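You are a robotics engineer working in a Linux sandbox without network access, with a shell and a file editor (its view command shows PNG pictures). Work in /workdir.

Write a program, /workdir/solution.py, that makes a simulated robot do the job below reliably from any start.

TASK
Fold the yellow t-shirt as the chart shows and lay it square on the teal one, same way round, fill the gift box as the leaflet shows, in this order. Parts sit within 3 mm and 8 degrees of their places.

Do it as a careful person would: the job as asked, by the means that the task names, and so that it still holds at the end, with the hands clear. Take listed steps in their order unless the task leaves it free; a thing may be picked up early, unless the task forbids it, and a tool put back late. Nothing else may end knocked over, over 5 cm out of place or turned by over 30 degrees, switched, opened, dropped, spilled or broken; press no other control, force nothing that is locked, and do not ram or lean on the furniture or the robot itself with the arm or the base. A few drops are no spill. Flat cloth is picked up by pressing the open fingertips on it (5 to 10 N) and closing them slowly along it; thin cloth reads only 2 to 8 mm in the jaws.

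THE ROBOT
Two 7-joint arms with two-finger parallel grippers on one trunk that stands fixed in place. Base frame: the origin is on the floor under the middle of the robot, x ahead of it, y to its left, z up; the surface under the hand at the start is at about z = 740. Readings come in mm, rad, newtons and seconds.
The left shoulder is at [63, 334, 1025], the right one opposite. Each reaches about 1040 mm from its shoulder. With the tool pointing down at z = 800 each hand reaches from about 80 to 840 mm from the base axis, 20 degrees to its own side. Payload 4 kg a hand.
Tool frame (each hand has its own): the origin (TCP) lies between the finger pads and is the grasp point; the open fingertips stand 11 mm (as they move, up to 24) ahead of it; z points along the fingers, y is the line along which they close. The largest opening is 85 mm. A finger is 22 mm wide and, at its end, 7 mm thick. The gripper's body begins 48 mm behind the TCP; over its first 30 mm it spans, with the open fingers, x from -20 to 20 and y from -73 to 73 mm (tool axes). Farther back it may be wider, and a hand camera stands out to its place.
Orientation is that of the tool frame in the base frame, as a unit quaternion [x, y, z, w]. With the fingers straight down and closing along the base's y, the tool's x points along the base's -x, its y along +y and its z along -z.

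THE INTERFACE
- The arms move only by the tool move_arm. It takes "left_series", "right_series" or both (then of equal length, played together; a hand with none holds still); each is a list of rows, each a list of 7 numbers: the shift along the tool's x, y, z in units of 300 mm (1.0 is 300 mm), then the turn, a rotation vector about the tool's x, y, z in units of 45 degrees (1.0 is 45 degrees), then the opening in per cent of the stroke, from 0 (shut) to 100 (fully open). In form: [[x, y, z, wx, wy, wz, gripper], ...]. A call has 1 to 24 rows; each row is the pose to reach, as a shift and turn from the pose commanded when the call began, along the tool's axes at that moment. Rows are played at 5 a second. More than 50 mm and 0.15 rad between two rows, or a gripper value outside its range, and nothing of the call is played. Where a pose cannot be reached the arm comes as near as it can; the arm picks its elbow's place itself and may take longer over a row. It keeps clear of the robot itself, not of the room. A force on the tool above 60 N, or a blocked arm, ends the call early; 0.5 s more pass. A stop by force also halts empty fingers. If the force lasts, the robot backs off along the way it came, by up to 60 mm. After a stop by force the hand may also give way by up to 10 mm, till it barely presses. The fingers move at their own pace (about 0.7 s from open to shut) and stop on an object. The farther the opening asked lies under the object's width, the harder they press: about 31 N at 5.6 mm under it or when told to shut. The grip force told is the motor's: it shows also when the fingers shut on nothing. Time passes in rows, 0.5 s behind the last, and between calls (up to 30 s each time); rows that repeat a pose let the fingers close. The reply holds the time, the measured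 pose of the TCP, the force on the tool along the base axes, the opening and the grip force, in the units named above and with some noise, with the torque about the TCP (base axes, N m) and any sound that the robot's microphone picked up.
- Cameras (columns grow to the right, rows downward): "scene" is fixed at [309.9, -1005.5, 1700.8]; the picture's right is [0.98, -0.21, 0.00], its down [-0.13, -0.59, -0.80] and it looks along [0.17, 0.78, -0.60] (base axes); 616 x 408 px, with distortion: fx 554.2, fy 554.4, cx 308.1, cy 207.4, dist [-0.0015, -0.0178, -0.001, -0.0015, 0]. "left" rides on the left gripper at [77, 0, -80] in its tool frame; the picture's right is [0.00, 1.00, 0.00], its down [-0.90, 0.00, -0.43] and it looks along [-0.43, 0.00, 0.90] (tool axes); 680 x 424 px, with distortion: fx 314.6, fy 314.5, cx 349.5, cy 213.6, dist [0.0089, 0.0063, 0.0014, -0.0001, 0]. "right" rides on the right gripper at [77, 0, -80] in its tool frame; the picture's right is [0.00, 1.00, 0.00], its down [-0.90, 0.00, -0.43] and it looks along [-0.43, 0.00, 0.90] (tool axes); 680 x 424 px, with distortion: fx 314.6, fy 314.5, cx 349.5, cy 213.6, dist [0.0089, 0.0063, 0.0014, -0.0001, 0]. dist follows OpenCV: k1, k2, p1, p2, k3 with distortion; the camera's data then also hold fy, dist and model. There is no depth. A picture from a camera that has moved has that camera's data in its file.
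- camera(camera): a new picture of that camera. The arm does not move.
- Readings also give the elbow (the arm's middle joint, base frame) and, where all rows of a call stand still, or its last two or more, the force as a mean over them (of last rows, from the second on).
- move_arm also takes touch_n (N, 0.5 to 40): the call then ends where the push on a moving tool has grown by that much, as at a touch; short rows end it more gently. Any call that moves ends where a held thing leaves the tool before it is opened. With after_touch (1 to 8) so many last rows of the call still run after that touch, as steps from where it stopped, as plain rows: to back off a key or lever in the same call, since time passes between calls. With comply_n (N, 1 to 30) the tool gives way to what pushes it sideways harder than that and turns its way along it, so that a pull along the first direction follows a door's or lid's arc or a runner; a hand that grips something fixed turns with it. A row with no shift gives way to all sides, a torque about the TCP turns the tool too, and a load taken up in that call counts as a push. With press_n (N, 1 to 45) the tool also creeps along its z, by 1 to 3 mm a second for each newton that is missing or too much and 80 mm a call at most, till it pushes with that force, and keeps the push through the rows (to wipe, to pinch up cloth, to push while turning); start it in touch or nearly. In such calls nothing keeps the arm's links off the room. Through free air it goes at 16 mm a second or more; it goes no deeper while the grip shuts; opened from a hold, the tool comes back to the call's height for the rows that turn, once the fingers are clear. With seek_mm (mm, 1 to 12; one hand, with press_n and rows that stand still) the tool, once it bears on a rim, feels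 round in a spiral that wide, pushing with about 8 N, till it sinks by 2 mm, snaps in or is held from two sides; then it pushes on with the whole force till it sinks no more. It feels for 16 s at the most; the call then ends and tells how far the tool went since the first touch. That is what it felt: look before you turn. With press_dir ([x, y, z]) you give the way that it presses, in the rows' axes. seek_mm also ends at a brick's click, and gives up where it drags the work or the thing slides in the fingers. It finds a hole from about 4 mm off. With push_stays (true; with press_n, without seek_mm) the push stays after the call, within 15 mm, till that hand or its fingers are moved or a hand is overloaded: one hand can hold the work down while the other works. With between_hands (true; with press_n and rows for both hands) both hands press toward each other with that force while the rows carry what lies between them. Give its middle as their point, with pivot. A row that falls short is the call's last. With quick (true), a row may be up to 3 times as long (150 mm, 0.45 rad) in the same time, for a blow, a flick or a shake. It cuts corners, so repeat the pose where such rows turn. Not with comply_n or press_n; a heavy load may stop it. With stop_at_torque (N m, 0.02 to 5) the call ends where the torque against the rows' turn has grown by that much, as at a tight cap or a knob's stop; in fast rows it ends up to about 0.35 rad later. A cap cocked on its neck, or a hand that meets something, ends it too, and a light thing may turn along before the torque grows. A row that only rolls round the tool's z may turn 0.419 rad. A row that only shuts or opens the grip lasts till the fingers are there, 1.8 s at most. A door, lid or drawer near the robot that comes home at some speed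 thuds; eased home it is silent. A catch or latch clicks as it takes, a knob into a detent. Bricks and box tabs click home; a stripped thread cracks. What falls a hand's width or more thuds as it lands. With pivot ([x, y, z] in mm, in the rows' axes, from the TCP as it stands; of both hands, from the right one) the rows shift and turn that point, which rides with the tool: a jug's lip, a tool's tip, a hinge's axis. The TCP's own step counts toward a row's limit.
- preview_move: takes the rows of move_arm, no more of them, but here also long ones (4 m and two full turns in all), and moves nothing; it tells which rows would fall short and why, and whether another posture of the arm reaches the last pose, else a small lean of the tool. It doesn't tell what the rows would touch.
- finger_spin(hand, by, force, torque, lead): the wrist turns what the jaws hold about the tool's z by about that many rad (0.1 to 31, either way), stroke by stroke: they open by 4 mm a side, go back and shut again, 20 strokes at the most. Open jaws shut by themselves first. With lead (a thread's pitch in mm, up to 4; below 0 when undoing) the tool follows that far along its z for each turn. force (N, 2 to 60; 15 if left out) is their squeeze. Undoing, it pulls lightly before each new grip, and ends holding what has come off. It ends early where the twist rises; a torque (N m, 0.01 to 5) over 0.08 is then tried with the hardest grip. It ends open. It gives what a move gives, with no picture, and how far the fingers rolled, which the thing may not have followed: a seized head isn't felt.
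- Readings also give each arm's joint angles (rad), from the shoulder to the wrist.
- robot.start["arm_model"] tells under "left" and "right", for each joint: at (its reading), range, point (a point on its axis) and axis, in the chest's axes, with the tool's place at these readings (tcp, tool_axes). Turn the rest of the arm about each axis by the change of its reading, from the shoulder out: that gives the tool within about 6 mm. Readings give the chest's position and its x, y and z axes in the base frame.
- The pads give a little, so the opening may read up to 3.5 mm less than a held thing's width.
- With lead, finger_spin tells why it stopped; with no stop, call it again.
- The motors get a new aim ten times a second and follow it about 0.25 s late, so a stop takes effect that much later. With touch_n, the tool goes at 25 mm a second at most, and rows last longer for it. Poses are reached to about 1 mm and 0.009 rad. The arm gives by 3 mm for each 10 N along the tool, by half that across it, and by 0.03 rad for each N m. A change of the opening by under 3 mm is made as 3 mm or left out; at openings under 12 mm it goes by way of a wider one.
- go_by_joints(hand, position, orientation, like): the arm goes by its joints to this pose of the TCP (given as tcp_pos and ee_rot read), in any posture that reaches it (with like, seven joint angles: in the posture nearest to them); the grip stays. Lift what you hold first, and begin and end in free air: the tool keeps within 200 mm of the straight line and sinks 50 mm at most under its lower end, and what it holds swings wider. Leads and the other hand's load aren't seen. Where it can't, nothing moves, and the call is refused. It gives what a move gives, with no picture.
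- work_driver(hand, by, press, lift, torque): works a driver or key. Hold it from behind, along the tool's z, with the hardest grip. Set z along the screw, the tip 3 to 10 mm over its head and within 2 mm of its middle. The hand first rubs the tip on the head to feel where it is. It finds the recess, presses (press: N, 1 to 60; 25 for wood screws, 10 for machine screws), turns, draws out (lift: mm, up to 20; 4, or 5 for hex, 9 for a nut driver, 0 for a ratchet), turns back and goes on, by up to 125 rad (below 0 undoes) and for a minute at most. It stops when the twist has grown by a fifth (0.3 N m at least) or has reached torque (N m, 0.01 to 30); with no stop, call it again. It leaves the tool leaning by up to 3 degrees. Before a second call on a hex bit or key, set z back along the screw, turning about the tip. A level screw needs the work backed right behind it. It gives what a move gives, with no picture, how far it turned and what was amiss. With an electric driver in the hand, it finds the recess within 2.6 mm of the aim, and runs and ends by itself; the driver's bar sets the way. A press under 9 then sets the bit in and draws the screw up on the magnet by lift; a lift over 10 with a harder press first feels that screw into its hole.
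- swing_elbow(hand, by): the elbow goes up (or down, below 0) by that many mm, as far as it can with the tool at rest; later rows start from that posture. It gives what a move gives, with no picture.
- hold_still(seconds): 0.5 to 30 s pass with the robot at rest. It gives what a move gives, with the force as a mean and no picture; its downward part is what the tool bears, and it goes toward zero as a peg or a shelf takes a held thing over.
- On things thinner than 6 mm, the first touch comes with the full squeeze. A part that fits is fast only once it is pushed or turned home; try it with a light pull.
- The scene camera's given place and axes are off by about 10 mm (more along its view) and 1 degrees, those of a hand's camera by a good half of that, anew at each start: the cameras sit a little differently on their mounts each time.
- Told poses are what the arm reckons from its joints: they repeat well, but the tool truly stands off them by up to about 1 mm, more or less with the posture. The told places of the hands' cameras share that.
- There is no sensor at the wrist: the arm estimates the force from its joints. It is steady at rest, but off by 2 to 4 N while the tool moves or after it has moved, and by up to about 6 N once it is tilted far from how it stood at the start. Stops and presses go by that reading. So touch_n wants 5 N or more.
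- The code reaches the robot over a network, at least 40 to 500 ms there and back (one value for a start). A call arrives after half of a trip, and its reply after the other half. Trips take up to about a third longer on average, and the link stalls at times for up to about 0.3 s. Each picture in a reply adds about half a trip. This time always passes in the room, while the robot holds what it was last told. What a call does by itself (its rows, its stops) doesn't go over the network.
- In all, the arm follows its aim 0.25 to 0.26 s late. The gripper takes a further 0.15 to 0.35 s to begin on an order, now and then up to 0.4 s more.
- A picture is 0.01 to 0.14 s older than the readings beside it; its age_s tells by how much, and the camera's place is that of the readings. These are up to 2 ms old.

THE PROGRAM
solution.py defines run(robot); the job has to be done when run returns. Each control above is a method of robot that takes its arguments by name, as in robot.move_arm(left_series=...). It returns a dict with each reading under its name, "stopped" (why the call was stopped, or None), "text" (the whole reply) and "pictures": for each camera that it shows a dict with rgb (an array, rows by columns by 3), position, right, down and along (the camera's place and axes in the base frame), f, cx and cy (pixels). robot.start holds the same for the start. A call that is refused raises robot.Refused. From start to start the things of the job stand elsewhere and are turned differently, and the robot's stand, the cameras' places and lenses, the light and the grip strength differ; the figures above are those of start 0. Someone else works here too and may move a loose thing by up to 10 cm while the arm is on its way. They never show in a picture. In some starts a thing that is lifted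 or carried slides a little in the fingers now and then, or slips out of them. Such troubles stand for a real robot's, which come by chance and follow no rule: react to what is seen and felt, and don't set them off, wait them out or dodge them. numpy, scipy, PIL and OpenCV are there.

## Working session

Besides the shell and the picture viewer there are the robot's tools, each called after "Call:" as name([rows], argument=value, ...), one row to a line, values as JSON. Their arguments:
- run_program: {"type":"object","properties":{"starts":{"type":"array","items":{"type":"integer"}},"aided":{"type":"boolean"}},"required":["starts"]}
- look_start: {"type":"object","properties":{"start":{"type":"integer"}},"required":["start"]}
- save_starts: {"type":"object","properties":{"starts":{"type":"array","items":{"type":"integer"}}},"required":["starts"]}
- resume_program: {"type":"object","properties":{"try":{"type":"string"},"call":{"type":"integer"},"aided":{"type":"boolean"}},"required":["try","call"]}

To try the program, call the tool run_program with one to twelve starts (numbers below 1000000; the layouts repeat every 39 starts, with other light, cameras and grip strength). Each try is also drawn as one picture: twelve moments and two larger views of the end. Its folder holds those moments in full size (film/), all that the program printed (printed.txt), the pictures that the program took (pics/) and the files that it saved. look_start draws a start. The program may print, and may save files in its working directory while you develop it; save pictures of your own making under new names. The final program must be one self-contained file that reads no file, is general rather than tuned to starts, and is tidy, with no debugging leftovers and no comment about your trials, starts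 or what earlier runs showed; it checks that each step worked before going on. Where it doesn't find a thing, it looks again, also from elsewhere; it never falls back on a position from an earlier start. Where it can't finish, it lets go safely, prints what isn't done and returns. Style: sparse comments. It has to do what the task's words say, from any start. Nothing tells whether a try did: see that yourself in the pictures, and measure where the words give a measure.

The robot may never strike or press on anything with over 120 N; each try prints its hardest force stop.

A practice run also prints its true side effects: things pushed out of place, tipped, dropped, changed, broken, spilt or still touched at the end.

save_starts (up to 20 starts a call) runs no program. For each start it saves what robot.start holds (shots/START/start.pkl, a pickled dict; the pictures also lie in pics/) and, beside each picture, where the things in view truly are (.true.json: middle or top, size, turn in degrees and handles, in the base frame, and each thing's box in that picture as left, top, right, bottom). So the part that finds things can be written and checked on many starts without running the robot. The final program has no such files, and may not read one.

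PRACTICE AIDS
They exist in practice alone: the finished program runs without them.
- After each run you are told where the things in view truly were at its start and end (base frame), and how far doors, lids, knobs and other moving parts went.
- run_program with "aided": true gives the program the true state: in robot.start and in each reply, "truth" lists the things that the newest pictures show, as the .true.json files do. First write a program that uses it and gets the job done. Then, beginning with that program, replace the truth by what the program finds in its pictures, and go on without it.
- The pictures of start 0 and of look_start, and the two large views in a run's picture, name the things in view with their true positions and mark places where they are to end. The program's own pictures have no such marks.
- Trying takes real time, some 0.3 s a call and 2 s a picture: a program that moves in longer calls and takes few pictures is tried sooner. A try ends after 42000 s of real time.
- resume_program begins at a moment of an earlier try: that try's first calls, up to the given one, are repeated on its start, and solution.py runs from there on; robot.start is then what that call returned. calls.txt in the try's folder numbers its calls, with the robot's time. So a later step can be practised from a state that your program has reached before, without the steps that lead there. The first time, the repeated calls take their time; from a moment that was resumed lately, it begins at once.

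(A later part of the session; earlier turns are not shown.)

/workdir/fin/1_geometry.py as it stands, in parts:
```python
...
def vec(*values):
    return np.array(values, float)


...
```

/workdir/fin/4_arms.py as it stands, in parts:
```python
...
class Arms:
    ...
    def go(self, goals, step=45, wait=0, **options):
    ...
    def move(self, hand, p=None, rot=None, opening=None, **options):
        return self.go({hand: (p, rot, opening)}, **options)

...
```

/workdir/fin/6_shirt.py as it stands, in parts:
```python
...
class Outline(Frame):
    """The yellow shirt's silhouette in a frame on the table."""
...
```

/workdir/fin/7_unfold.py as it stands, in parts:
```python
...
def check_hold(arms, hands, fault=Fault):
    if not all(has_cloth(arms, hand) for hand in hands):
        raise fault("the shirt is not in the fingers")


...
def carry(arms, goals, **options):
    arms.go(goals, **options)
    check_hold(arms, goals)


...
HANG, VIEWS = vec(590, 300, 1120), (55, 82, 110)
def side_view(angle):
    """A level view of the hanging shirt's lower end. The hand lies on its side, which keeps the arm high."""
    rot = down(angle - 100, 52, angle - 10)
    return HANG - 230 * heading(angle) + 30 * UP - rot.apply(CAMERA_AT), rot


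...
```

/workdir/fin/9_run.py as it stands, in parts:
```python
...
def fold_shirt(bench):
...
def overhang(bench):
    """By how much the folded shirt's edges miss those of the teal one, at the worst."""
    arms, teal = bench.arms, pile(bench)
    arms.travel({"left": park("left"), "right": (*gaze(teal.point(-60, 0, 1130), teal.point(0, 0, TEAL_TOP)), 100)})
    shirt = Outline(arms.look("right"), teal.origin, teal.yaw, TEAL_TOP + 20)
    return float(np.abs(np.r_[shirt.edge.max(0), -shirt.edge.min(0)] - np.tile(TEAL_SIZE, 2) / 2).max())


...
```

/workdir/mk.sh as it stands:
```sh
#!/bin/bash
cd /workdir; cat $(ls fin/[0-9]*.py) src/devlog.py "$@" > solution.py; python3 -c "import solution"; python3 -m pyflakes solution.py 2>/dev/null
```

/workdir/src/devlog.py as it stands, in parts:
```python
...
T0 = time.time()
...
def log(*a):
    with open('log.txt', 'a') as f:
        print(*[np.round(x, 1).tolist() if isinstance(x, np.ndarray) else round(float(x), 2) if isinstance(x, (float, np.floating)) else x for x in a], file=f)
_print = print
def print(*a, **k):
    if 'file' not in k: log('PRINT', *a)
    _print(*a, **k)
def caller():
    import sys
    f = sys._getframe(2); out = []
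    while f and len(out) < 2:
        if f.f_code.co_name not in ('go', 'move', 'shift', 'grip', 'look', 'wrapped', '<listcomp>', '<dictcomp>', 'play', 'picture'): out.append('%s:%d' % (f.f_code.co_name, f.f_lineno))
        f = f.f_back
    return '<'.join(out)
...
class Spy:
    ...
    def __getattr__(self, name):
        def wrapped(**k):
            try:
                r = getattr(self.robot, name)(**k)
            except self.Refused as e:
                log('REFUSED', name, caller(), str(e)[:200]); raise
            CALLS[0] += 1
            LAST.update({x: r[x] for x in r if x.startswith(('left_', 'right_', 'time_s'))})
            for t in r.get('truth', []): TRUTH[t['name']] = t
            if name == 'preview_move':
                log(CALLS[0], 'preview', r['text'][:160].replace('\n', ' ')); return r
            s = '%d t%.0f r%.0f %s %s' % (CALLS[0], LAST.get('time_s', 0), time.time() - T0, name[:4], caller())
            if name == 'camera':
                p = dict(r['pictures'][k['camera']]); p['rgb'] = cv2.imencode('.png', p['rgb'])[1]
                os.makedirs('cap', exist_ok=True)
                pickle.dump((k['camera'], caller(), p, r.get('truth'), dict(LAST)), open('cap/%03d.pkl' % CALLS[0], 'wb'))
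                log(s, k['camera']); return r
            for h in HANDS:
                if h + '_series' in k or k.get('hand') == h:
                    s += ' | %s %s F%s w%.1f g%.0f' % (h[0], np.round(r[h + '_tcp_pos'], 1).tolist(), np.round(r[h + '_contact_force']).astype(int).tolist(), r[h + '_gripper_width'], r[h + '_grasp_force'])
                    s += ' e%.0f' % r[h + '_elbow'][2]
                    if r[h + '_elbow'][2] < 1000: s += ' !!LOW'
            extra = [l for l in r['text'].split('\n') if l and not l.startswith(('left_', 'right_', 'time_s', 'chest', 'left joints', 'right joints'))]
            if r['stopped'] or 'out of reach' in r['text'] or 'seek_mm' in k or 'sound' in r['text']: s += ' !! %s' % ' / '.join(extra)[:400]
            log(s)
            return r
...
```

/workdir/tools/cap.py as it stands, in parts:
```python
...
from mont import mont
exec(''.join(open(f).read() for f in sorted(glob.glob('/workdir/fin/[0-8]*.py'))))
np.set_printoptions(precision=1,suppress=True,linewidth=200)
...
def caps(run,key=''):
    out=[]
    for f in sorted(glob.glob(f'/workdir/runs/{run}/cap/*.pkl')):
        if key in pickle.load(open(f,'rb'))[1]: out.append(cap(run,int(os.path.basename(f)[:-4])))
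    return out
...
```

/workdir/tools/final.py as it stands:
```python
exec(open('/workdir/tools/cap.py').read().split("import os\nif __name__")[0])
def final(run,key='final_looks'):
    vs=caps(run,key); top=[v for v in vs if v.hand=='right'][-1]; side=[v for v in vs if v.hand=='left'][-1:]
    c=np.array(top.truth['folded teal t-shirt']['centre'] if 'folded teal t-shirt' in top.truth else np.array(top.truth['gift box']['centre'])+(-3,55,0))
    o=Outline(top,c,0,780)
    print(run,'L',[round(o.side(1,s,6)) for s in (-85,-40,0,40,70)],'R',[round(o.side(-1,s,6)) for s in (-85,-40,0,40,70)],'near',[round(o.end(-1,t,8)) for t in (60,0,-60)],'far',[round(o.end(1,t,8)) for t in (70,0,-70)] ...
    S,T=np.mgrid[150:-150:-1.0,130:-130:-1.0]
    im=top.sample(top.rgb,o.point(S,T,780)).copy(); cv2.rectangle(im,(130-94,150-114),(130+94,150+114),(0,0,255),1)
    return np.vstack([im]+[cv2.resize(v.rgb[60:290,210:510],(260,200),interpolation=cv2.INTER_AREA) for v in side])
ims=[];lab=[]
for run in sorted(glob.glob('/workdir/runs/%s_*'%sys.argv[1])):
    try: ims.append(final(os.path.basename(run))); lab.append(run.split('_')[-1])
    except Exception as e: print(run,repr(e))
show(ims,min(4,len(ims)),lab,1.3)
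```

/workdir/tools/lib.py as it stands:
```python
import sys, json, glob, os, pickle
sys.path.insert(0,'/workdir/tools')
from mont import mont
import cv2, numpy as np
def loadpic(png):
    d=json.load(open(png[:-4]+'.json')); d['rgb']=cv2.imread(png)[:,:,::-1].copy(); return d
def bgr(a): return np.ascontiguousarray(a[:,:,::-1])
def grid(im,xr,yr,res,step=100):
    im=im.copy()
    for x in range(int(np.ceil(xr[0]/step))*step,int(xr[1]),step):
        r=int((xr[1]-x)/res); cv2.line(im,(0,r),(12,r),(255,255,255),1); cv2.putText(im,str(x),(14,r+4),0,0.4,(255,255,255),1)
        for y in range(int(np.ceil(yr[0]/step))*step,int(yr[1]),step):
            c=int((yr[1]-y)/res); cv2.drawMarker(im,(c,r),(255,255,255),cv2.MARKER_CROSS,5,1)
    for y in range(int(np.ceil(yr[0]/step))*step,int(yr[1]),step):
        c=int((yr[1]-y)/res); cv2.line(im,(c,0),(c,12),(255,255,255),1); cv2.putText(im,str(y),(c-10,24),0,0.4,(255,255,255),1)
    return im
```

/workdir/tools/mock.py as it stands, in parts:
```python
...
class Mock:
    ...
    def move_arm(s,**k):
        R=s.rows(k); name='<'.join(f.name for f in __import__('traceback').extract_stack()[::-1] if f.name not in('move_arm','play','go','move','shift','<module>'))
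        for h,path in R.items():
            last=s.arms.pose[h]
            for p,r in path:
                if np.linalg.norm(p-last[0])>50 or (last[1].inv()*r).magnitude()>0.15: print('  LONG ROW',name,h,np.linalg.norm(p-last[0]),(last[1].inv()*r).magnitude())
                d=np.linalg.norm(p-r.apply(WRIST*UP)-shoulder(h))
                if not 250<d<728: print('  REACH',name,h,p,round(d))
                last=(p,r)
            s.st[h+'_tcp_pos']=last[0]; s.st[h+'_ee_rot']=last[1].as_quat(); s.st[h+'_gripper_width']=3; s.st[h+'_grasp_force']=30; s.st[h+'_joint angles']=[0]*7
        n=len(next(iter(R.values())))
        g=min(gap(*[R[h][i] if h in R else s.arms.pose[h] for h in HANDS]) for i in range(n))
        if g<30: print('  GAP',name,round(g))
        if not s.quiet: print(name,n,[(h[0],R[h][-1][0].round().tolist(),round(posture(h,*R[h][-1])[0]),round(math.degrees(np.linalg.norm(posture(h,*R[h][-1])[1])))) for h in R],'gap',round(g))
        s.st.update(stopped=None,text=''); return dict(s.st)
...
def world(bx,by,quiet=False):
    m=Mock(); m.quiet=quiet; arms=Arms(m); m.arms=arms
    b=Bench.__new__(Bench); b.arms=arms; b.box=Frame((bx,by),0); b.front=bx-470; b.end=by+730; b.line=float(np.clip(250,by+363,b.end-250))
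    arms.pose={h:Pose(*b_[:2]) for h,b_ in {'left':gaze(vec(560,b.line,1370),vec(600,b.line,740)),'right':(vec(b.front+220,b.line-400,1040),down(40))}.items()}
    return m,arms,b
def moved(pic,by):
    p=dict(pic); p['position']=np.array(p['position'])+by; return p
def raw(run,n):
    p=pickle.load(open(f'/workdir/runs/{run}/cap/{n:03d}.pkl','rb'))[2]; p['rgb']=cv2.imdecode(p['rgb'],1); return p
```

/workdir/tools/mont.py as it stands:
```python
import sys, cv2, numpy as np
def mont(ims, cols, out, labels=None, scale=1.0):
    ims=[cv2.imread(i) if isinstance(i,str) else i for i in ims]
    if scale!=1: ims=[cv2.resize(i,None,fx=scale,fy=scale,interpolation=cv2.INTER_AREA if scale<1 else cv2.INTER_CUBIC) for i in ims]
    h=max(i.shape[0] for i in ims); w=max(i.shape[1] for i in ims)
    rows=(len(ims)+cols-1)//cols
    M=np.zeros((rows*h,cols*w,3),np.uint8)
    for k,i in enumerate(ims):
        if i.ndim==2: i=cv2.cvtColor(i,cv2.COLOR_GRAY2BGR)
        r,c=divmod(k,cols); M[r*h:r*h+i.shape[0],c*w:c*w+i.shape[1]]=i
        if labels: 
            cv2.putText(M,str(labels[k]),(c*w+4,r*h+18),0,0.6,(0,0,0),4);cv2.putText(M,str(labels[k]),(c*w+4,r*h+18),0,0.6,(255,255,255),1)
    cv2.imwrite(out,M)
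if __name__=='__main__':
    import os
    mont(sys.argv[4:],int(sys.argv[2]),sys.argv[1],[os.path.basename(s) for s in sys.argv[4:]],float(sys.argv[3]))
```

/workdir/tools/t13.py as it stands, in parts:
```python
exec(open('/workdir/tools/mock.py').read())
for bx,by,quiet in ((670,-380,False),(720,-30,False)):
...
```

```bash
cd /workdir; grep -n -m1 front runs/029_start0/log.txt; awk '/^front/{f=1} f' runs/029_start0/log.txt | head -60 | cut -c1-250
```

```text
118:front 240.0 end 595.0 line 250.0 box [715.7, -128.6, 0.0] 0.22
front 240.0 end 595.0 line 250.0 box [715.7, -128.6, 0.0] 0.22
68 t123 r102 move travel:572<overlook:988 | l [480.6, 250.2, 1270.0] F[1, 0, 1] w85.3 g0 e1443 | r [460.1, -149.4, 1039.6] F[1, 1, 0] w85.3 g0 e1422
69 t123 r102 came overlook:989<find_shirt:1315 left
70 t126 r104 move travel:572<overlook:988 | l [545.4, 366.7, 978.9] F[0, 0, 0] w85.3 g0 e1426 | r [460.2, -149.8, 1040.1] F[2, 1, 0] w85.3 g0 e1422
71 t128 r106 go_b home:564<travel:577 | l [545.3, 366.8, 979.4] F[-1, 1, 1] w85.3 g0 e1429
72 t128 r106 came overlook:989<spread:1350 left
73 preview every row is in reach
    choose ('left', 2, -11, 0)
74 t131 r108 move pinch:1061<hang_by_cuff:1128 | l [532.3, 404.3, 811.5] F[3, 1, -1] w34.0 g0 e1351
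75 t131 r109 came <genexpr>:1062<pinch:1062 left
    change 0.06
76 t132 r113 move pinch:1064<hang_by_cuff:1128 | l [533.1, 404.2, 767.2] F[3, 0, 2] w34.3 g0 e1328
77 t134 r129 move pinch:1069<hang_by_cuff:1128 | l [533.4, 404.6, 768.0] F[2, 1, 3] w6.1 g18 e1329
78 t135 r138 move pinch:1070<hang_by_cuff:1128 | l [532.6, 404.4, 772.2] F[1, 0, -2] w6.1 g17 e1331
79 t137 r160 move carry:1088<carry:1514 | l [531.9, 404.0, 1000.5] F[0, 0, 0] w6.1 g18 e1406
80 t142 r234 move carry:1088<carry:1514 | l [555.2, 300.1, 1549.9] F[-2, 1, 0] w5.1 g31 e1442 | r [448.7, 210.9, 1100.7] F[0, -2, -4] w85.3 g0 e1419
81 t143 r249 move carry:1088<carry:1514 | l [555.2, 300.1, 1549.9] F[-2, 1, 0] w5.1 g31 e1442 | r [448.7, 210.9, 1100.7] F[0, -2, -3] w85.3 g0 e1419
PRINT While spreading the shirt: the shirt is not in the fingers
82 t145 r281 move put_down:1104<spread:1357 | r [448.7, 210.9, 1100.7] F[0, -2, -4] w38.8 g0 e1419
83 t149 r323 move travel:572<put_down:1107 | r [379.6, -540.6, 1040.0] F[1, 1, -1] w38.8 g0 e1431
84 t153 r363 go_b home:564<travel:577 | r [380.2, -540.4, 1039.8] F[1, -1, -1] w38.8 g0 e1437
85 t155 r409 move put_down:1110<spread:1357 | l [619.7, 179.5, 1199.9] F[1, 1, -1] w5.1 g30 e1365
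86 t158 r459 move put_down:1110<spread:1357 | l [409.6, 179.7, 789.9] F[1, 1, 0] w5.1 g31 e1369
87 t160 r483 move leave:1094<put_down:1111 | l [409.7, 179.8, 789.9] F[1, 1, 0] w34.0 g0 e1369
88 t160 r491 move leave:1095<put_down:1111 | l [409.6, 179.8, 789.9] F[1, 1, 0] w34.0 g0 e1369
89 t162 r501 move rise:557<leave:1096 | l [409.7, 180.2, 860.4] F[1, 0, 0] w34.0 g0 e1401
90 t164 r506 move travel:572<overlook:988 | l [480.9, 250.2, 1270.4] F[-1, 0, 1] w84.7 g0 e1442 | r [460.0, -149.6, 1039.9] F[0, 0, -1] w85.3 g0 e1417
91 t166 r508 go_b home:564<travel:577 | r [460.2, -150.0, 1040.6] F[1, 0, -1] w85.3 g0 e1423
92 t166 r509 came overlook:989<find_shirt:1315 left
93 t169 r511 move travel:572<overlook:988 | l [483.6, 195.2, 979.0] F[1, 1, 0] w84.7 g0 e1435 | r [460.5, -204.8, 1040.4] F[2, 0, 0] w85.3 g0 e1429
94 t169 r511 came overlook:989<spread:1350 left
95 preview every row is in reach
    choose ('left', 3, -51, 0)
96 t171 r513 move pinch:1061<hang_by_cuff:1128 | l [616.1, 92.9, 811.6] F[2, 1, 1] w34.0 g0 e1257
97 t171 r514 came <genexpr>:1062<pinch:1062 left
    change 0.02
98 t173 r520 move pinch:1064<hang_by_cuff:1128 | l [615.8, 92.9, 767.1] F[2, 0, 2] w34.0 g0 e1235
99 t175 r538 move pinch:1069<hang_by_cuff:1128 | l [615.3, 92.8, 767.4] F[3, 1, 2] w3.1 g31 e1236
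100 t176 r546 move pinch:1070<hang_by_cuff:1128 | l [615.4, 92.6, 772.0] F[1, 0, -1] w3.1 g31 e1238
101 t177 r559 move carry:1088<carry:1514 | l [615.0, 93.2, 1000.5] F[2, 0, 0] w3.1 g31 e1311
102 t183 r617 move carry:1088<carry:1514 | l [554.8, 300.2, 1550.2] F[-2, 1, 0] w3.1 g30 e1442 | r [448.7, 210.8, 1100.7] F[0, 0, -2] w85.3 g0 e1419
103 t184 r633 move carry:1088<carry:1514 | l [554.8, 300.2, 1550.2] F[-2, 1, 0] w3.1 g30 e1442 | r [448.7, 210.8, 1100.6] F[0, 0, -3] w85.3 g0 e1419
PRINT While spreading the shirt: the shirt is not in the fingers
104 t186 r646 move put_down:1104<spread:1357 | r [448.7, 210.8, 1100.6] F[0, 0, -3] w38.4 g0 e1419
105 t190 r680 move travel:572<put_down:1107 | r [380.0, -540.9, 1040.4] F[0, 1, -1] w38.4 g0 e1431
106 t193 r728 go_b home:564<travel:577 | r [379.8, -540.3, 1039.7] F[0, -1, -2] w38.4 g0 e1438
107 t196 r746 move put_down:1110<spread:1357 | l [619.7, 180.1, 1199.8] F[2, 0, -1] w3.1 g31 e1363
108 t199 r787 move put_down:1110<spread:1357 | l [409.6, 180.1, 790.3] F[3, 2, 1] w3.1 g31 e1365
109 t200 r803 move leave:1094<put_down:1111 | l [409.9, 180.1, 790.7] F[3, 2, 1] w34.0 g0 e1365
110 t201 r812 move leave:1095<put_down:1111 | l [409.9, 180.1, 790.7] F[3, 2, 1] w34.0 g0 e1365
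111 t202 r821 move rise:557<leave:1096 | l [409.6, 180.1, 860.7] F[1, 2, -1] w34.0 g0 e1396
112 t205 r830 move travel:572<overlook:988 | l [480.7, 249.7, 1270.7] F[0, 0, 0] w85.3 g0 e1442 | r [459.9, -150.0, 1040.0] F[1, -1, -1] w85.3 g0 e1416
113 t207 r831 go_b home:564<travel:577 | r [460.0, -149.6, 1039.9] F[0, 0, -2] w85.3 g0 e1423
114 t207 r832 came overlook:989<find_shirt:1315 left
115 t210 r834 move travel:572<overlook:988 | l [435.0, 188.9, 979.5] F[2, 1, 2] w85.3 g0 e1441 | r [460.1, -211.1, 1039.9] F[0, 1, -1] w85.3 g0 e1429
116 t213 r836 go_b home:564<travel:577 | l [435.5, 188.8, 979.1] F[2, 2, 2] w85.3 g0 e1443
117 t213 r837 came overlook:989<spread:1350 left
118 preview every row is in reach
    choose ('left', 6, 53, 0)
119 t216 r840 move pinch:1061<hang_by_cuff:1128 | l [591.6, 256.1, 811.0] F[1, 0, 0] w34.3 g0 e1308
```

```bash
cd /workdir; python3 - <<'E'
s=open('fin/7_unfold.py').read()
s=s.replace('''    arms.go(goals, **options)
    check_hold(arms, goals)
''','''    arms.go(goals, **options)
    check_hold(arms, [hand for hand in goals if arms.opening[hand] == 0])
''')
open('fin/7_unfold.py','w').write(s)
s=open('tools/mock.py').read()
s=s.replace("s.st[h+'_gripper_width']=3;","s.st[h+'_gripper_width']=max(3,0.85*k[h+'_series'][-1][6]);")
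s=s.replace("fin/[0-8]","fin/[0-9]")
open('tools/mock.py','w').write(s)
s=open('src/devlog.py').read()
s=s.replace('''    if 'file' not in k: log('PRINT', *a)
    _print(*a, **k)
''','''    if 'file' not in k:
        log('PRINT', *a)
        if str(a[0]).startswith(('While spreading', 'While folding')):
            FAULTS.append(1)
            if len(FAULTS) > MAX_FAULTS[0]: raise RuntimeError('dev stop: faults')
    _print(*a, **k)
FAULTS = []; MAX_FAULTS = [1]; MAX_TIME = [4000]
''')
s=s.replace('''            try:
                r = getattr(self.robot, name)(**k)''','''            if time.time() - T0 > MAX_TIME[0]: raise RuntimeError('dev stop: time')
            try:
                r = getattr(self.robot, name)(**k)''')
open('src/devlog.py','w').write(s)
E
sed -i 's#fin/\[0-8\]#fin/[0-9]#' tools/cap.py
cat > tools/t15.py <<'E'
# the whole cloth pipeline on canned pictures
exec(open('/workdir/tools/mock.py').read())
import re
Outline.change=lambda *a:0
crease=lambda *a:None
def lowest_tip(arms):
    for a in VIEWS: arms.move('right',*side_view(a))
    return vec(590,280,1130)
_ov=overlook
def test(run,bx,by,quiet=True):
    L=open(f'/workdir/runs/{run}/log.txt').read()
    front,line=[float(x) for x in re.search(r'front (\S+) end \S+ line (\S+)',L).groups()]
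    m,arms,b=world(bx,by,quiet); ns=[v.n for v in caps(run,'overlook')]
    arms.optics=pickle.load(open(f'/workdir/runs/{run}/optics.pkl','rb'))
    seq=iter([ns[i] for i in (0,1,2,3,3,4,5,6)])
    def overlook(bench,*a,**k):
        m.pic=moved(raw(run,next(seq)),vec(b.front-front,b.line-line,0)); return _ov(bench,*a,**k)
    globals()['overlook']=overlook
    print('=====',run,bx,by)
    fold_shirt(b)
    m.pic=raw(run,caps(run,'final_looks')[-1].n)
    try: print('overhang',overhang(b))
    except Fault as f: print(f)
    print('left over',list(seq))
for a in (('027_start3',720,-230),('027_start12',670,-380),('027_start15',670,-30),('027_start5',770,-280),('027_start3',720,-30),('027_start15',770,-80),('027_start5',720,-130)): test(*a)
E
python3 tools/t15.py 2>&1 | tail -40
```

```text
===== 027_start3 720 -230
overhang 14.5
left over []
===== 027_start12 670 -380
overhang 30.5
left over []
===== 027_start15 670 -30
overhang 13.5
left over []
===== 027_start5 770 -280
overhang 11.5
left over []
===== 027_start3 720 -30
overhang 204.5
left over []
===== 027_start15 770 -80
overhang 113.5
left over []
===== 027_start5 720 -130
overhang 161.5
left over []
```

```bash
cd /workdir; ./mk.sh src/devfull.py; grep -h "change" runs/029_*/log.txt | awk '{print $2}' | sort -n | awk '{a[NR]=$1} END{print NR, a[1], a[int(NR/2)], a[int(NR*0.9)], a[NR]}'; grep -h "go_b" runs/029_start0/log.txt | wc -l
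```

```text
120 0.01 0.09 0.21 0.35
69
```

Call:
run_program(starts=[29,12,23,0], aided=true)

```text
start 29: the program crashed; ended at 197 s after 90 calls; force stops 0; side effects: gb tee is still touched; picture: runs/030_start29/film.png
truly, at the start (base frame, mm): yellow t-shirt middle [695.0, 474.0, 761.0], its own corners (two of the hem, then the upper outer ends) [[660.0, 463.0, 751.0], [685.0, 475.0, 741.0], [726.0, 428.0, 741.0], [608.0, 519.0, 741.0]], the middle of its top edge [721.0, 527.0, 743.0], 22% lying open; small glasses case middle [542.0, 71.0, 759.0], turned 2.0 degrees; strap tin middle [495.0, -226.0, 757.0], turned 71.0 degrees; lens mist bottle middle [533.0, -100.0, 783.0], turned 115.0 degrees; sun stick middle [453.0, 13.0, 771.0], turned -19.0 degrees; wipes box middle [535.0, 233.0, 770.0], turned 14.0 degrees; gift box middle [720.0, -30.0, 754.0], turned -90.0 degrees; folded teal t-shirt middle [717.0, 25.0, 754.0], turned -90.0 degrees; blue cloth middle [666.0, -292.0, 762.0], its own corners [[679.0, -345.0, 740.0], [778.0, -297.0, 740.0], [721.0, -346.0, 771.0], [630.0, -225.0, 740.0]], 20% lying open
truly, at the end (base frame, mm): yellow t-shirt middle [602.0, 292.0, 1408.0], its own corners (two of the hem, then the upper outer ends) [[590.0, 287.0, 1259.0], [570.0, 258.0, 1392.0], [546.0, 317.0, 1414.0], [658.0, 342.0, 1226.0]], the middle of its top edge [605.0, 246.0, 1334.0], 13% lying open; small glasses case middle [411.0, -335.0, 759.0], turned -91.0 degrees; strap tin middle [495.0, -226.0, 757.0], turned 71.0 degrees; lens mist bottle middle [533.0, -100.0, 783.0], turned 115.0 degrees; sun stick middle [453.0, 13.0, 771.0], turned -19.0 degrees; wipes box middle [441.0, -89.0, 770.0], turned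 82.0 degrees; folded teal t-shirt middle [717.0, 25.0, 754.0], turned -90.0 degrees; gift box middle [720.0, -30.0, 754.0], turned -90.0 degrees
While spreading the shirt: stopped in row 18 (left hand): the held thing left the tool; the commanded pose is now the measured one
Traceback (most recent call last):
  File "solution.py", line 1353, in spread
    catch_other_cuff(arms)
    ~~~~~~~~~~~~~~~~^^^^^^
  File "solution.py", line 1151, in catch_other_cuff
    tip = lowest_tip(arms)
  File "solution.py", line 1485, in wrapped
    r = f(*a, **k); log('   ', name, *show(r, *a)); return r
  File "solution.py", line 1144, in lowest_tip
    raise Fault("the lower end of the hanging shirt was not seen")
<run_path>.Fault: the lower end of the hanging shirt was not seen

During handling of the above exception, another exception occurred:

Traceback (most recent call last):
  File "solution.py", line 1536, in run
    _run(Spy(robot))
    ~~~~^^^^^^^^^^^^
  File "solution.py", line 1405, in run
    fold_shirt(bench)
    ~~~~~~~~~~^^^^^^^
  File "solution.py", line 1373, in fold_shirt
    body = spread(bench)
  File "solution.py", line 1356, in spread
    print("While spreading the shirt:", fault)
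    ~~~~~^^^^^^^^^^^^^^^^^^^^^^^^^^^^^^^^^^^^^
  File "solution.py", line 1439, in print
    if len(FAULTS) > MAX_FAULTS[0]: raise RuntimeError('dev stop: faults')
                                    ^^^^^^^^^^^^^^^^^^^^^^^^^^^^^^^^^^^^^^
RuntimeError: dev stop: faults

start 12: the program ran to its end; ended at 691 s after 310 calls; force stops 0; side effects: none; picture: runs/030_start12/film.png
truly, at the start (base frame, mm): yellow t-shirt middle [606.0, 87.0, 761.0], its own corners (two of the hem, then the upper outer ends) [[570.0, 83.0, 750.0], [597.0, 90.0, 741.0], [630.0, 37.0, 741.0], [527.0, 146.0, 741.0]], the middle of its top edge [641.0, 136.0, 743.0], 23% lying open; small glasses case middle [484.0, -270.0, 759.0], turned 5.0 degrees; strap tin middle [635.0, -130.0, 757.0], turned -144.0 degrees; lens mist bottle middle [350.0, -355.0, 783.0], turned -93.0 degrees; sun stick middle [426.0, -165.0, 771.0], turned -84.0 degrees; wipes box middle [465.0, -416.0, 770.0], turned 37.0 degrees; folded teal t-shirt middle [667.0, -325.0, 754.0], turned -90.0 degrees; gift box middle [670.0, -380.0, 754.0], turned -90.0 degrees
truly, at the end (base frame, mm): yellow t-shirt middle [661.0, -328.0, 778.0], its own corners (two of the hem, then the upper outer ends) [[749.0, -286.0, 774.0], [748.0, -367.0, 769.0], [694.0, -339.0, 770.0], [704.0, -361.0, 783.0]], the middle of its top edge [781.0, -325.0, 765.0], 29% lying open; small glasses case middle [729.0, -487.0, 765.0], turned -90.0 degrees; strap tin middle [630.0, -461.0, 763.0], turned -133.0 degrees; lens mist bottle middle [631.0, -518.0, 789.0], turned -88.0 degrees; sun stick middle [572.0, -456.0, 777.0], turned 12.0 degrees; wipes box middle [572.0, -513.0, 776.0], turned 90.0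 degrees; blue cloth middle [616.0, -642.0, 762.0], its own corners [[629.0, -695.0, 740.0], [728.0, -647.0, 740.0], [671.0, -696.0, 771.0], [580.0, -575.0, 740.0]], 20% lying open; gift box middle [670.0, -380.0, 754.0], turned -90.0 degrees
Done.

start 23: the program crashed; ended at 286 s after 163 calls; force stops 0; side effects: gb tee is still touched; picture: runs/030_start23/film.png
truly, at the start (base frame, mm): yellow t-shirt middle [669.0, 393.0, 761.0], its own corners (two of the hem, then the upper outer ends) [[633.0, 396.0, 750.0], [660.0, 398.0, 741.0], [682.0, 339.0, 741.0], [604.0, 466.0, 741.0]], the middle of its top edge [713.0, 433.0, 743.0], 23% lying open; small glasses case middle [502.0, -89.0, 759.0], turned 27.0 degrees; strap tin middle [489.0, 77.0, 757.0], turned 13.0 degrees; lens mist bottle middle [565.0, -292.0, 783.0], turned -86.0 degrees; sun stick middle [480.0, -221.0, 771.0], turned 31.0 degrees; wipes box middle [758.0, 152.0, 770.0], turned -126.0 degrees; blue cloth middle [716.0, -342.0, 762.0], its own corners [[729.0, -395.0, 740.0], [828.0, -347.0, 740.0], [771.0, -396.0, 771.0], [680.0, -275.0, 740.0]], 20% lying open; gift box middle [770.0, -80.0, 754.0], turned -90.0 degrees; folded teal t-shirt middle [767.0, -25.0, 754.0], turned -90.0 degrees
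truly, at the end (base frame, mm): yellow t-shirt middle [586.0, 283.0, 749.0], its own corners (two of the hem, then the upper outer ends) [[806.0, 270.0, 756.0], [800.0, 274.0, 762.0], [484.0, 262.0, 759.0], [500.0, 316.0, 765.0]], the middle of its top edge [390.0, 298.0, 742.0], 46% lying open; small glasses case middle [502.0, -89.0, 759.0], turned 27.0 degrees; strap tin middle [488.0, -471.0, 757.0], turned -46.0 degrees; lens mist bottle middle [565.0, -292.0, 783.0], turned -86.0 degrees; sun stick middle [480.0, -221.0, 771.0], turned 31.0 degrees; wipes box middle [376.0, -50.0, 770.0], turned -94.0 degrees; folded teal t-shirt middle [767.0, -25.0, 754.0], turned -90.0 degrees; gift box middle [770.0, -80.0, 754.0], turned -90.0 degrees; gift box leaflet middle [1001.0, -70.0, 873.0], turned -90.0 degrees
While folding the shirt: the shirt is not in the fingers
Traceback (most recent call last):
  File "solution.py", line 1365, in persist
    return step()
  File "solution.py", line 1386, in <lambda>
    persist(bench, lambda: fold_hem(bench, seen(0, 1370, 8, tucked, tucked, whole)))
                           ~~~~~~~~^^^^^^^^^^^^^^^^^^^^^^^^^^^^^^^^^^^^^^^^^^^^^^^^
  File "solution.py", line 1515, in wrapped
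    log('STEP', name, 'call', CALLS[0]); profile(o); return f(bench, o, *a)
                                                            ~^^^^^^^^^^^^^^
  File "solution.py", line 1273, in fold_hem
    pinch(arms, shirt, plans)
    ~~~~~^^^^^^^^^^^^^^^^^^^^
  File "solution.py", line 1072, in pinch
    check_hold(arms, grips, Missed)
    ~~~~~~~~~~^^^^^^^^^^^^^^^^^^^^^
  File "solution.py", line 1049, in check_hold
    raise fault("the shirt is not in the fingers")
<run_path>.Missed: the shirt is not in the fingers

During handling of the above exception, another exception occurred:

Traceback (most recent call last):
  File "solution.py", line 1536, in run
    _run(Spy(robot))
    ~~~~^^^^^^^^^^^^
  File "solution.py", line 1405, in run
    fold_shirt(bench)
    ~~~~~~~~~~^^^^^^^
  File "solution.py", line 1386, in fold_shirt
    persist(bench, lambda: fold_hem(bench, seen(0, 1370, 8, tucked, tucked, whole)))
    ~~~~~~~^^^^^^^^^^^^^^^^^^^^^^^^^^^^^^^^^^^^^^^^^^^^^^^^^^^^^^^^^^^^^^^^^^^^^^^^^
  File "solution.py", line 1367, in persist
    print("While folding the shirt:", fault)
    ~~~~~^^^^^^^^^^^^^^^^^^^^^^^^^^^^^^^^^^^
  File "solution.py", line 1439, in print
    if len(FAULTS) > MAX_FAULTS[0]: raise RuntimeError('dev stop: faults')
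                                    ^^^^^^^^^^^^^^^^^^^^^^^^^^^^^^^^^^^^^^
RuntimeError: dev stop: faults

start 0: the program ran to its end; ended at 555 s after 333 calls; force stops 0; side effects: none; picture: runs/030_start0/film.png
truly, at the start (base frame, mm): yellow t-shirt middle [623.0, 363.0, 761.0], its own corners (two of the hem, then the upper outer ends) [[588.0, 358.0, 751.0], [614.0, 366.0, 741.0], [649.0, 314.0, 741.0], [543.0, 419.0, 741.0]], the middle of its top edge [657.0, 413.0, 743.0], 22% lying open; small glasses case middle [489.0, 62.0, 759.0], turned 80.0 degrees; strap tin middle [408.0, -231.0, 757.0], turned 86.0 degrees; lens mist bottle middle [468.0, -32.0, 783.0], turned -149.0 degrees; sun stick middle [384.0, -60.0, 771.0], turned 2.0 degrees; wipes box middle [658.0, 183.0, 770.0], turned -71.0 degrees; folded teal t-shirt middle [717.0, -75.0, 754.0], turned -90.0 degrees; gift box middle [720.0, -130.0, 754.0], turned -90.0 degrees
truly, at the end (base frame, mm): yellow t-shirt middle [690.0, -75.0, 781.0], its own corners (two of the hem, then the upper outer ends) [[779.0, -21.0, 775.0], [765.0, -118.0, 775.0], [712.0, -138.0, 785.0], [712.0, -91.0, 784.0]], the middle of its top edge [811.0, -66.0, 766.0], 28% lying open; small glasses case middle [779.0, -237.0, 765.0], turned 90.0 degrees; strap tin middle [681.0, -210.0, 763.0], turned 59.0 degrees; lens mist bottle middle [681.0, -268.0, 789.0], turned -171.0 degrees; sun stick middle [622.0, -205.0, 777.0], turned 52.0 degrees; wipes box middle [623.0, -261.0, 776.0], turned -90.0 degrees; blue cloth middle [666.0, -392.0, 762.0], its own corners [[679.0, -445.0, 740.0], [778.0, -397.0, 740.0], [721.0, -446.0, 771.0], [630.0, -325.0, 740.0]], 20% lying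 open
Done.
```

```bash
cd /workdir; for s in 12 0 23; do echo == $s; grep -E '^front|lowest_tip \[|^STEP|sides|hang \[|^END|crease|!!|PRINT|overhang [0-9]|seated|change' runs/030_start$s/log.txt | cut -c1-260 | awk '/change/{printf "%s ", $2; next} /crease/{printf "c%s ", $2; next} {print}'; done; rm -f view/a.png; python3 tools/final.py 030
```

```text
== 12
front 195.0 end 345.0 line 95.0 box [669.9, -380.8, 0.0] -0.07
0.07     lowest_tip [562.7, 255.3, 1142.8] [[616, 346, 1128], [579, 275, 1134]]
STEP lay_by_hem call 89
   sides ?
0.04 0.01 STEP fold_side call 109
   sides [[155, -160], [236, -210], [163, -161], [160, -160], [161, -159]] ends -220.0 219.0 area 146788 [487.2, 95.1, 0.0] -0.72 [[697, 249, 742], [689, -50, 748], [370, -83, 741], [367, 332, 744], [278, 99, 742]] 762.0 0.99
0.03 0.02 c74.0 c88.0 STEP fold_side call 126
   sides [[86, -155], [85, -209], [87, -161], [83, -158], [78, -157]] ends -217.0 220.0 area 107533 [487.2, 95.1, 0.0] -0.72 [[695, 108, 756], [689, -50, 748], [371, -83, 741], [378, 50, 758], [279, 102, 742]] 766.0 0.73
0.07 0.01 c83.0 c94.0 c76.0 c88.5 STEP fold_hem call 146
   sides [[85, -93], [84, -91], [87, -88], [86, -84], [80, -80]] ends -215.0 222.0 area 73617 [487.2, 95.1, 0.0] -0.72 [[696, 113, 755], [700, 79, 752], [378, 89, 771], [385, 64, 755], [281, 99, 742]] 773.0 0.5
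0.05 0.03 STEP turn_over call 161
   sides [[84, -92], [86, -91], [88, -85]] ends -207.0 3.0 area 36323 [487.2, 95.1, 0.0] -0.72 [[285, 104, 744], [279, 77, 742], [380, 90, 767], [391, 63, 754], [288, 100, 742]] 780.0 0.26
0.05 0.05    hang [[780, -290, 786], [775, -362, 785], [765, -339, 850], [793, -361, 857], [808, -323, 781]] 996.0 0.09
END [667.0, -325.8, 0.0] [[100, -98, 5], [107, 88, 14], [-109, 78, 23], [-102, -80, 31]] 800.0 [[80, 39, 9], [79, -41, 4], [25, -13, 5], [35, -35, 18], [112, 0, 1]]
    overhang 6.5
    seated True
    seated True
    seated True
    seated True
PRINT Done.
== 0
front 240.0 end 595.0 line 250.0 box [716.2, -128.9, 0.0] 0.19
0.06     lowest_tip [566.8, 270.8, 1141.9] [[624, 328, 1132], [576, 269, 1139]]
STEP lay_by_hem call 105
   sides ?
0.01 0.01 STEP fold_side call 123
   sides [[139, -159], [232, -199], [164, -162], [159, -160], [158, -159]] ends -219.0 220.0 area 143338 [529.1, 247.8, 0.0] -0.3 [[739, 402, 742], [734, 102, 744], [434, 90, 741], [423, 477, 746], [323, 251, 742]] 765.0 0.96
0.04 0.02 c77.0 c96.0 c75.0 c91.0 c75.0 c89.0 STEP fold_side call 146
   sides [[87, -150], [86, -196], [86, -160], [84, -156], [79, -155]] ends -216.0 222.0 area 105816 [529.1, 247.8, 0.0] -0.3 [[740, 265, 759], [735, 105, 744], [437, 91, 741], [441, 213, 759], [325, 253, 742]] 775.0 0.72
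0.05 0.01 c82.0 c92.0 c78.0 c87.0 c75.0 c87.0 STEP fold_hem call 168
   sides [[94, -85], [93, -78], [93, -74], [88, -77], [80, -78]] ends -214.0 222.0 area 71729 [529.1, 247.8, 0.0] -0.3 [[740, 265, 759], [733, 236, 755], [439, 187, 756], [445, 239, 758], [327, 258, 742]] 786.0 0.5
0.06 0.06 STEP turn_over call 182
   sides [[97, -80], [95, -79], [96, -77]] ends -212.0 4.0 area 36146 [529.1, 247.8, 0.0] -0.3 [[323, 275, 742], [352, 243, 744], [431, 188, 755], [443, 238, 757], [331, 264, 742]] 785.0 0.25
0.06 0.05    hang [[812, -32, 793], [811, -116, 813], [819, -144, 886], [827, -94, 898], [845, -73, 789]] 1010.0 0.08
END [713.0, -73.9, 0.0] [[84, -90, 2], [82, 95, 9], [-122, 77, 23], [-120, -83, 28]] 805.0 [[65, 52, 10], [50, -44, 10], [-1, -64, 20], [-1, -17, 19], [96, 7, 1]]
    overhang 16.5
    seated True
t433     seated True
t510     seated True
    seated True
PRINT Done.
== 23
t47 front 300.0 end 645.0 line 282.5 box [767.5, -80.5, 0.0] -0.04
0.1     lowest_tip [589.1, 293.0, 1130.8] [[615, 344, 1126], [597, 296, 1127]]
STEP lay_by_hem call 81
   sides ?
0.01 0.01 STEP fold_side call 99
   sides [[153, -155], [230, -206], [163, -163], [160, -160], [162, -162]] ends -220.0 220.0 area 144932 [590.4, 278.8, 0.0] -1.22 [[803, 436, 742], [799, 122, 752], [485, 104, 741], [483, 510, 744], [380, 281, 742]] 768.0 0.97
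0.04 0.03 c81.0 c83.0 c77.0 c82.0 c72.0 c81.0 STEP fold_side call 122
   sides [[79, -148], [78, -204], [80, -161], [79, -157], [79, -159]] ends -217.0 221.0 area 104936 [590.4, 278.8, 0.0] -1.22 [[800, 279, 761], [801, 124, 752], [487, 105, 741], [494, 280, 781], [381, 281, 742]] 791.0 0.71
0.03 0.04 c84.0 c86.0 c81.0 c85.0 c75.0 c83.0 STEP fold_hem call 144
   sides [[96, -71], [90, -73], [86, -73], [79, -76], [78, -74]] ends -220.0 220.0 area 68190 [590.4, 278.8, 0.0] -1.22 [[801, 273, 755], [797, 284, 761], [477, 265, 759], [492, 319, 765], [382, 299, 742]] 790.0 0.47
0.01 0.02 PRINT While folding the shirt: the shirt is not in the fingers
STEP fold_hem call 155
   sides [[96, -71], [89, -75], [84, -76], [78, -79], [76, -73]] ends -216.0 223.0 area 67420 [590.4, 278.8, 0.0] -1.22 [[806, 272, 751], [800, 280, 760], [482, 263, 759], [497, 317, 765], [387, 299, 742]] 790.0 0.47
0.01 0.02 PRINT While folding the shirt: the shirt is not in the fingers
030_start0 L [87, 92, 95, 98, 97] R [-80, -86, -87, -86, -83] near [-133, -135, -131] far [86, 85, 82] box [-135.  -87.] [100.  99.]
030_start12 L [85, 86, 88, 93, 95] R [-88, -91, -98, -102, -103] near [-109, -111, -107] far [109, 107, 106] box [-112. -103.] [116.  95.]
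/workdir/runs/030_start23 IndexError('list index out of range')
/workdir/runs/030_start29 IndexError('list index out of range')
```

View /workdir/view/a.png

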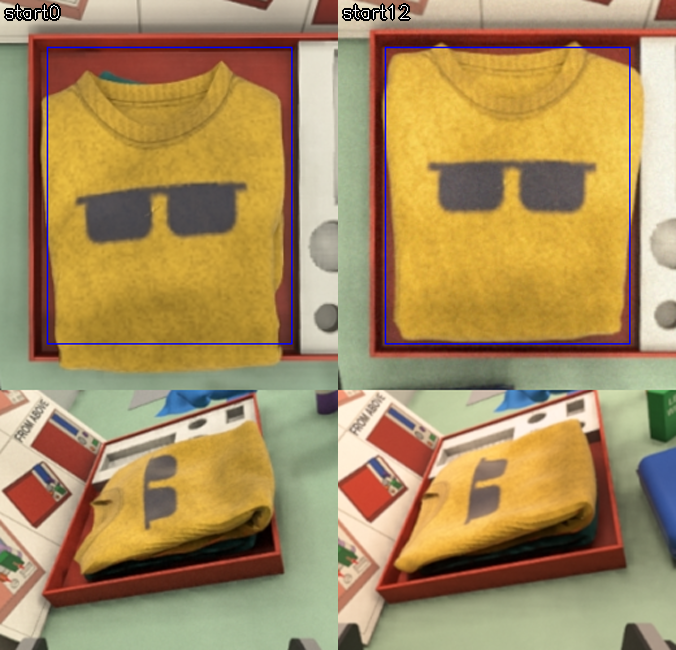

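```bash
cd /workdir; awk '/^front/{f=1} f' runs/030_start29/log.txt | cut -c1-330 | head -50; echo; awk '/STEP fold_hem/{f=1} f' runs/030_start23/log.txt | cut -c1-200 | head -16
```

```text
front 245.0 end 695.0 line 332.83 box [721.0, -30.2, 0.0] 0.29
58 t128 r92 move travel:572<overlook:988 | l [485.7, 333.1, 1270.6] F[-2, -1, 1] w85.1 g0 e1443 | r [465.0, -66.8, 1040.0] F[-1, -1, 0] w85.1 g0 e1407
59 t128 r93 came overlook:989<find_shirt:1315 left
60 t131 r94 move travel:572<overlook:988 | l [621.6, 473.8, 978.6] F[-1, 1, 0] w85.1 g0 e1395 | r [465.0, -67.1, 1040.4] F[-1, -1, 0] w85.1 g0 e1407
61 t131 r95 came overlook:989<spread:1350 left
62 preview every row is in reach
    choose ('left', 2, -4, 0)
63 t135 r97 move pinch:1061<hang_by_cuff:1128 | l [600.5, 502.4, 810.9] F[-1, 0, -1] w33.9 g0 e1301
64 t135 r98 came <genexpr>:1062<pinch:1062 left
    change 0.07
65 t137 r106 move pinch:1064<hang_by_cuff:1128 | l [601.7, 502.8, 767.5] F[-1, 0, 2] w34.6 g0 e1279
66 t143 r217 move pinch:1069<hang_by_cuff:1128 | l [602.2, 502.0, 768.9] F[0, 0, 4] w7.0 g8 e1280
67 t145 r231 move pinch:1070<hang_by_cuff:1128 | l [601.6, 501.6, 772.9] F[-1, 0, 0] w6.7 g7 e1282
68 t151 r283 move squeeze:1055<pinch:1071 | l [601.8, 501.9, 773.0] F[-1, 0, 0] w6.7 g7 e1282
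69 t153 r302 move carry:1088<carry:1520 | l [601.5, 502.2, 1000.1] F[-2, 0, 0] w6.7 g6 e1355
70 t158 r346 move carry:1088<carry:1520 | l [554.7, 300.0, 1550.1] F[0, 1, 1] w0.0 g18 e1442 | r [449.3, 210.4, 1100.0] F[-1, 0, 1] w85.1 g0 e1420 !! stopped in row 18 (left hand): the held thing left the tool; the commanded pose is now the measured one
PRINT While spreading the shirt: stopped in row 18 (left hand): the held thing left the tool; the commanded pose is now the measured one
71 t159 r353 move put_down:1104<spread:1357 | l [554.5, 300.0, 1550.3] F[0, 0, 1] w38.1 g0 e1442 | r [449.3, 210.3, 1100.2] F[0, 0, 1] w38.4 g0 e1420
72 t163 r356 move travel:572<overlook:988 | l [485.4, 333.1, 1269.8] F[-1, -1, 1] w85.1 g0 e1443 | r [465.0, -67.2, 1040.0] F[-1, -1, 1] w84.8 g0 e1407
73 t163 r357 came overlook:989<find_shirt:1315 left
74 t167 r358 move travel:572<overlook:988 | l [544.3, 265.5, 979.2] F[2, 0, 1] w85.1 g0 e1429 | r [465.5, -135.0, 1040.0] F[-2, 0, 1] w84.8 g0 e1419
75 t167 r359 came overlook:989<spread:1350 left
76 preview every row is in reach
    choose ('left', 5, -56, 0)
77 t171 r361 move pinch:1061<hang_by_cuff:1128 | l [498.4, 305.6, 811.1] F[0, -1, 0] w34.6 g0 e1364
78 t171 r362 came <genexpr>:1062<pinch:1062 left
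    change 0.13
79 t173 r370 move pinch:1064<hang_by_cuff:1128 | l [499.3, 305.6, 768.2] F[-1, -1, 4] w34.6 g0 e1341
80 t176 r410 move pinch:1069<hang_by_cuff:1128 | l [499.7, 305.5, 769.2] F[-2, -1, 7] w6.1 g15 e1343
81 t177 r429 move pinch:1070<hang_by_cuff:1128 | l [498.8, 305.4, 773.4] F[-1, 0, 0] w4.8 g14 e1345
82 t180 r462 move carry:1088<carry:1520 | l [498.9, 304.7, 999.3] F[-1, -1, -1] w4.8 g13 e1417
83 t186 r522 move carry:1088<carry:1520 | l [555.3, 299.9, 1549.0] F[0, 0, 1] w3.2 g21 e1442 | r [448.7, 210.6, 1100.9] F[-2, 0, 1] w84.8 g0 e1419
84 t188 r540 move carry:1088<carry:1520 | l [554.6, 300.4, 1549.8] F[-1, -1, 0] w3.2 g21 e1442 | r [448.7, 210.6, 1100.9] F[-2, 0, 1] w84.8 g0 e1419
85 t190 r552 move lowest_tip:1139<catch_other_cuff:1151 | r [448.7, 210.6, 1100.9] F[-2, 0, 1] w84.8 g0 e1419
86 t190 r557 came lowest_tip:1140<catch_other_cuff:1151 right
87 t193 r580 move lowest_tip:1139<catch_other_cuff:1151 | r [505.3, 156.0, 1100.5] F[-1, 0, 1] w84.8 g0 e1394
88 t193 r584 came lowest_tip:1140<catch_other_cuff:1151 right
89 t196 r602 move lowest_tip:1139<catch_other_cuff:1151 | r [582.4, 133.6, 1100.2] F[-2, 1, 1] w84.8 g0 e1282
90 t196 r607 came lowest_tip:1140<catch_other_cuff:1151 right
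PRINT While spreading the shirt: the lower end of the hanging shirt was not seen

STEP fold_hem call 144
   sides [[96, -71], [90, -73], [86, -73], [79, -76], [78, -74]] ends -220.0 220.0 area 68190 [590.4, 278.8, 0.0] -1.22 [[801, 273, 755], [797, 284, 761], [477, 265, 759], [492, 319, 765], [382, 299, 
145 preview every row is in reach
    choose ('left', 57, 59, 16) ('right', 67, 29, 52)
146 t258 r1338 move pinch:1061<fold_hem:1273 | l [803.7, 352.4, 811.3] F[1, 2, -1] w34.0 g0 e1173 | r [783.7, 206.3, 808.2] F[3, 1, 1] w34.3 g0 e1168
147 t258 r1339 came <genexpr>:1062<pinch:1062 left
    change 0.01
148 t258 r1339 came <genexpr>:1062<pinch:1062 right
    change 0.02
149 t260 r1348 move pinch:1064<fold_hem:1273 | l [804.3, 352.9, 765.7] F[1, 2, 2] w34.0 g0 e1153 | r [784.6, 207.4, 766.1] F[1, 2, 4] w34.3 g1 e1137
150 t262 r1371 move pinch:1066<fold_hem:1273 | l [791.2, 360.7, 766.6] F[1, 1, 1] w0.0 g33 e1174 | r [777.6, 220.3, 766.6] F[2, 0, 4] w3.2 g42 e1134
151 t264 r1389 move pinch:1070<fold_hem:1273 | l [791.1, 360.6, 771.9] F[0, 1, 1] w0.0 g34 e1176 | r [776.9, 220.4, 770.4] F[1, 0, 0] w3.2 g42 e1137
PRINT While folding the shirt: the shirt is not in the fingers
152 t265 r1403 move put_down:1104<persist:1368 | l [791.1, 360.6, 771.9] F[0, 1, 1] w38.1 g0 e1177 | r [776.9, 220.2, 770.3] F[1, 0, 1] w38.1 g0 e1137
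153 t266 r1409 move rise:557<put_down:1105 | l [791.1, 360.5, 915.4] F[-1, 0, -2] w38.1 g0 e1233 | r [776.6, 219.0, 915.1] F[2, 1, -1] w38.1 g0 e1223
154 t270 r1411 move travel:572<overlook:988 | l [511.8, 278.7, 1269.4] F[0, 1, 1] w85.3 g0 e1438 | r [520.0, -121.0, 1040.2] F[0, 0, 1] w85.3 g0 e1392
```

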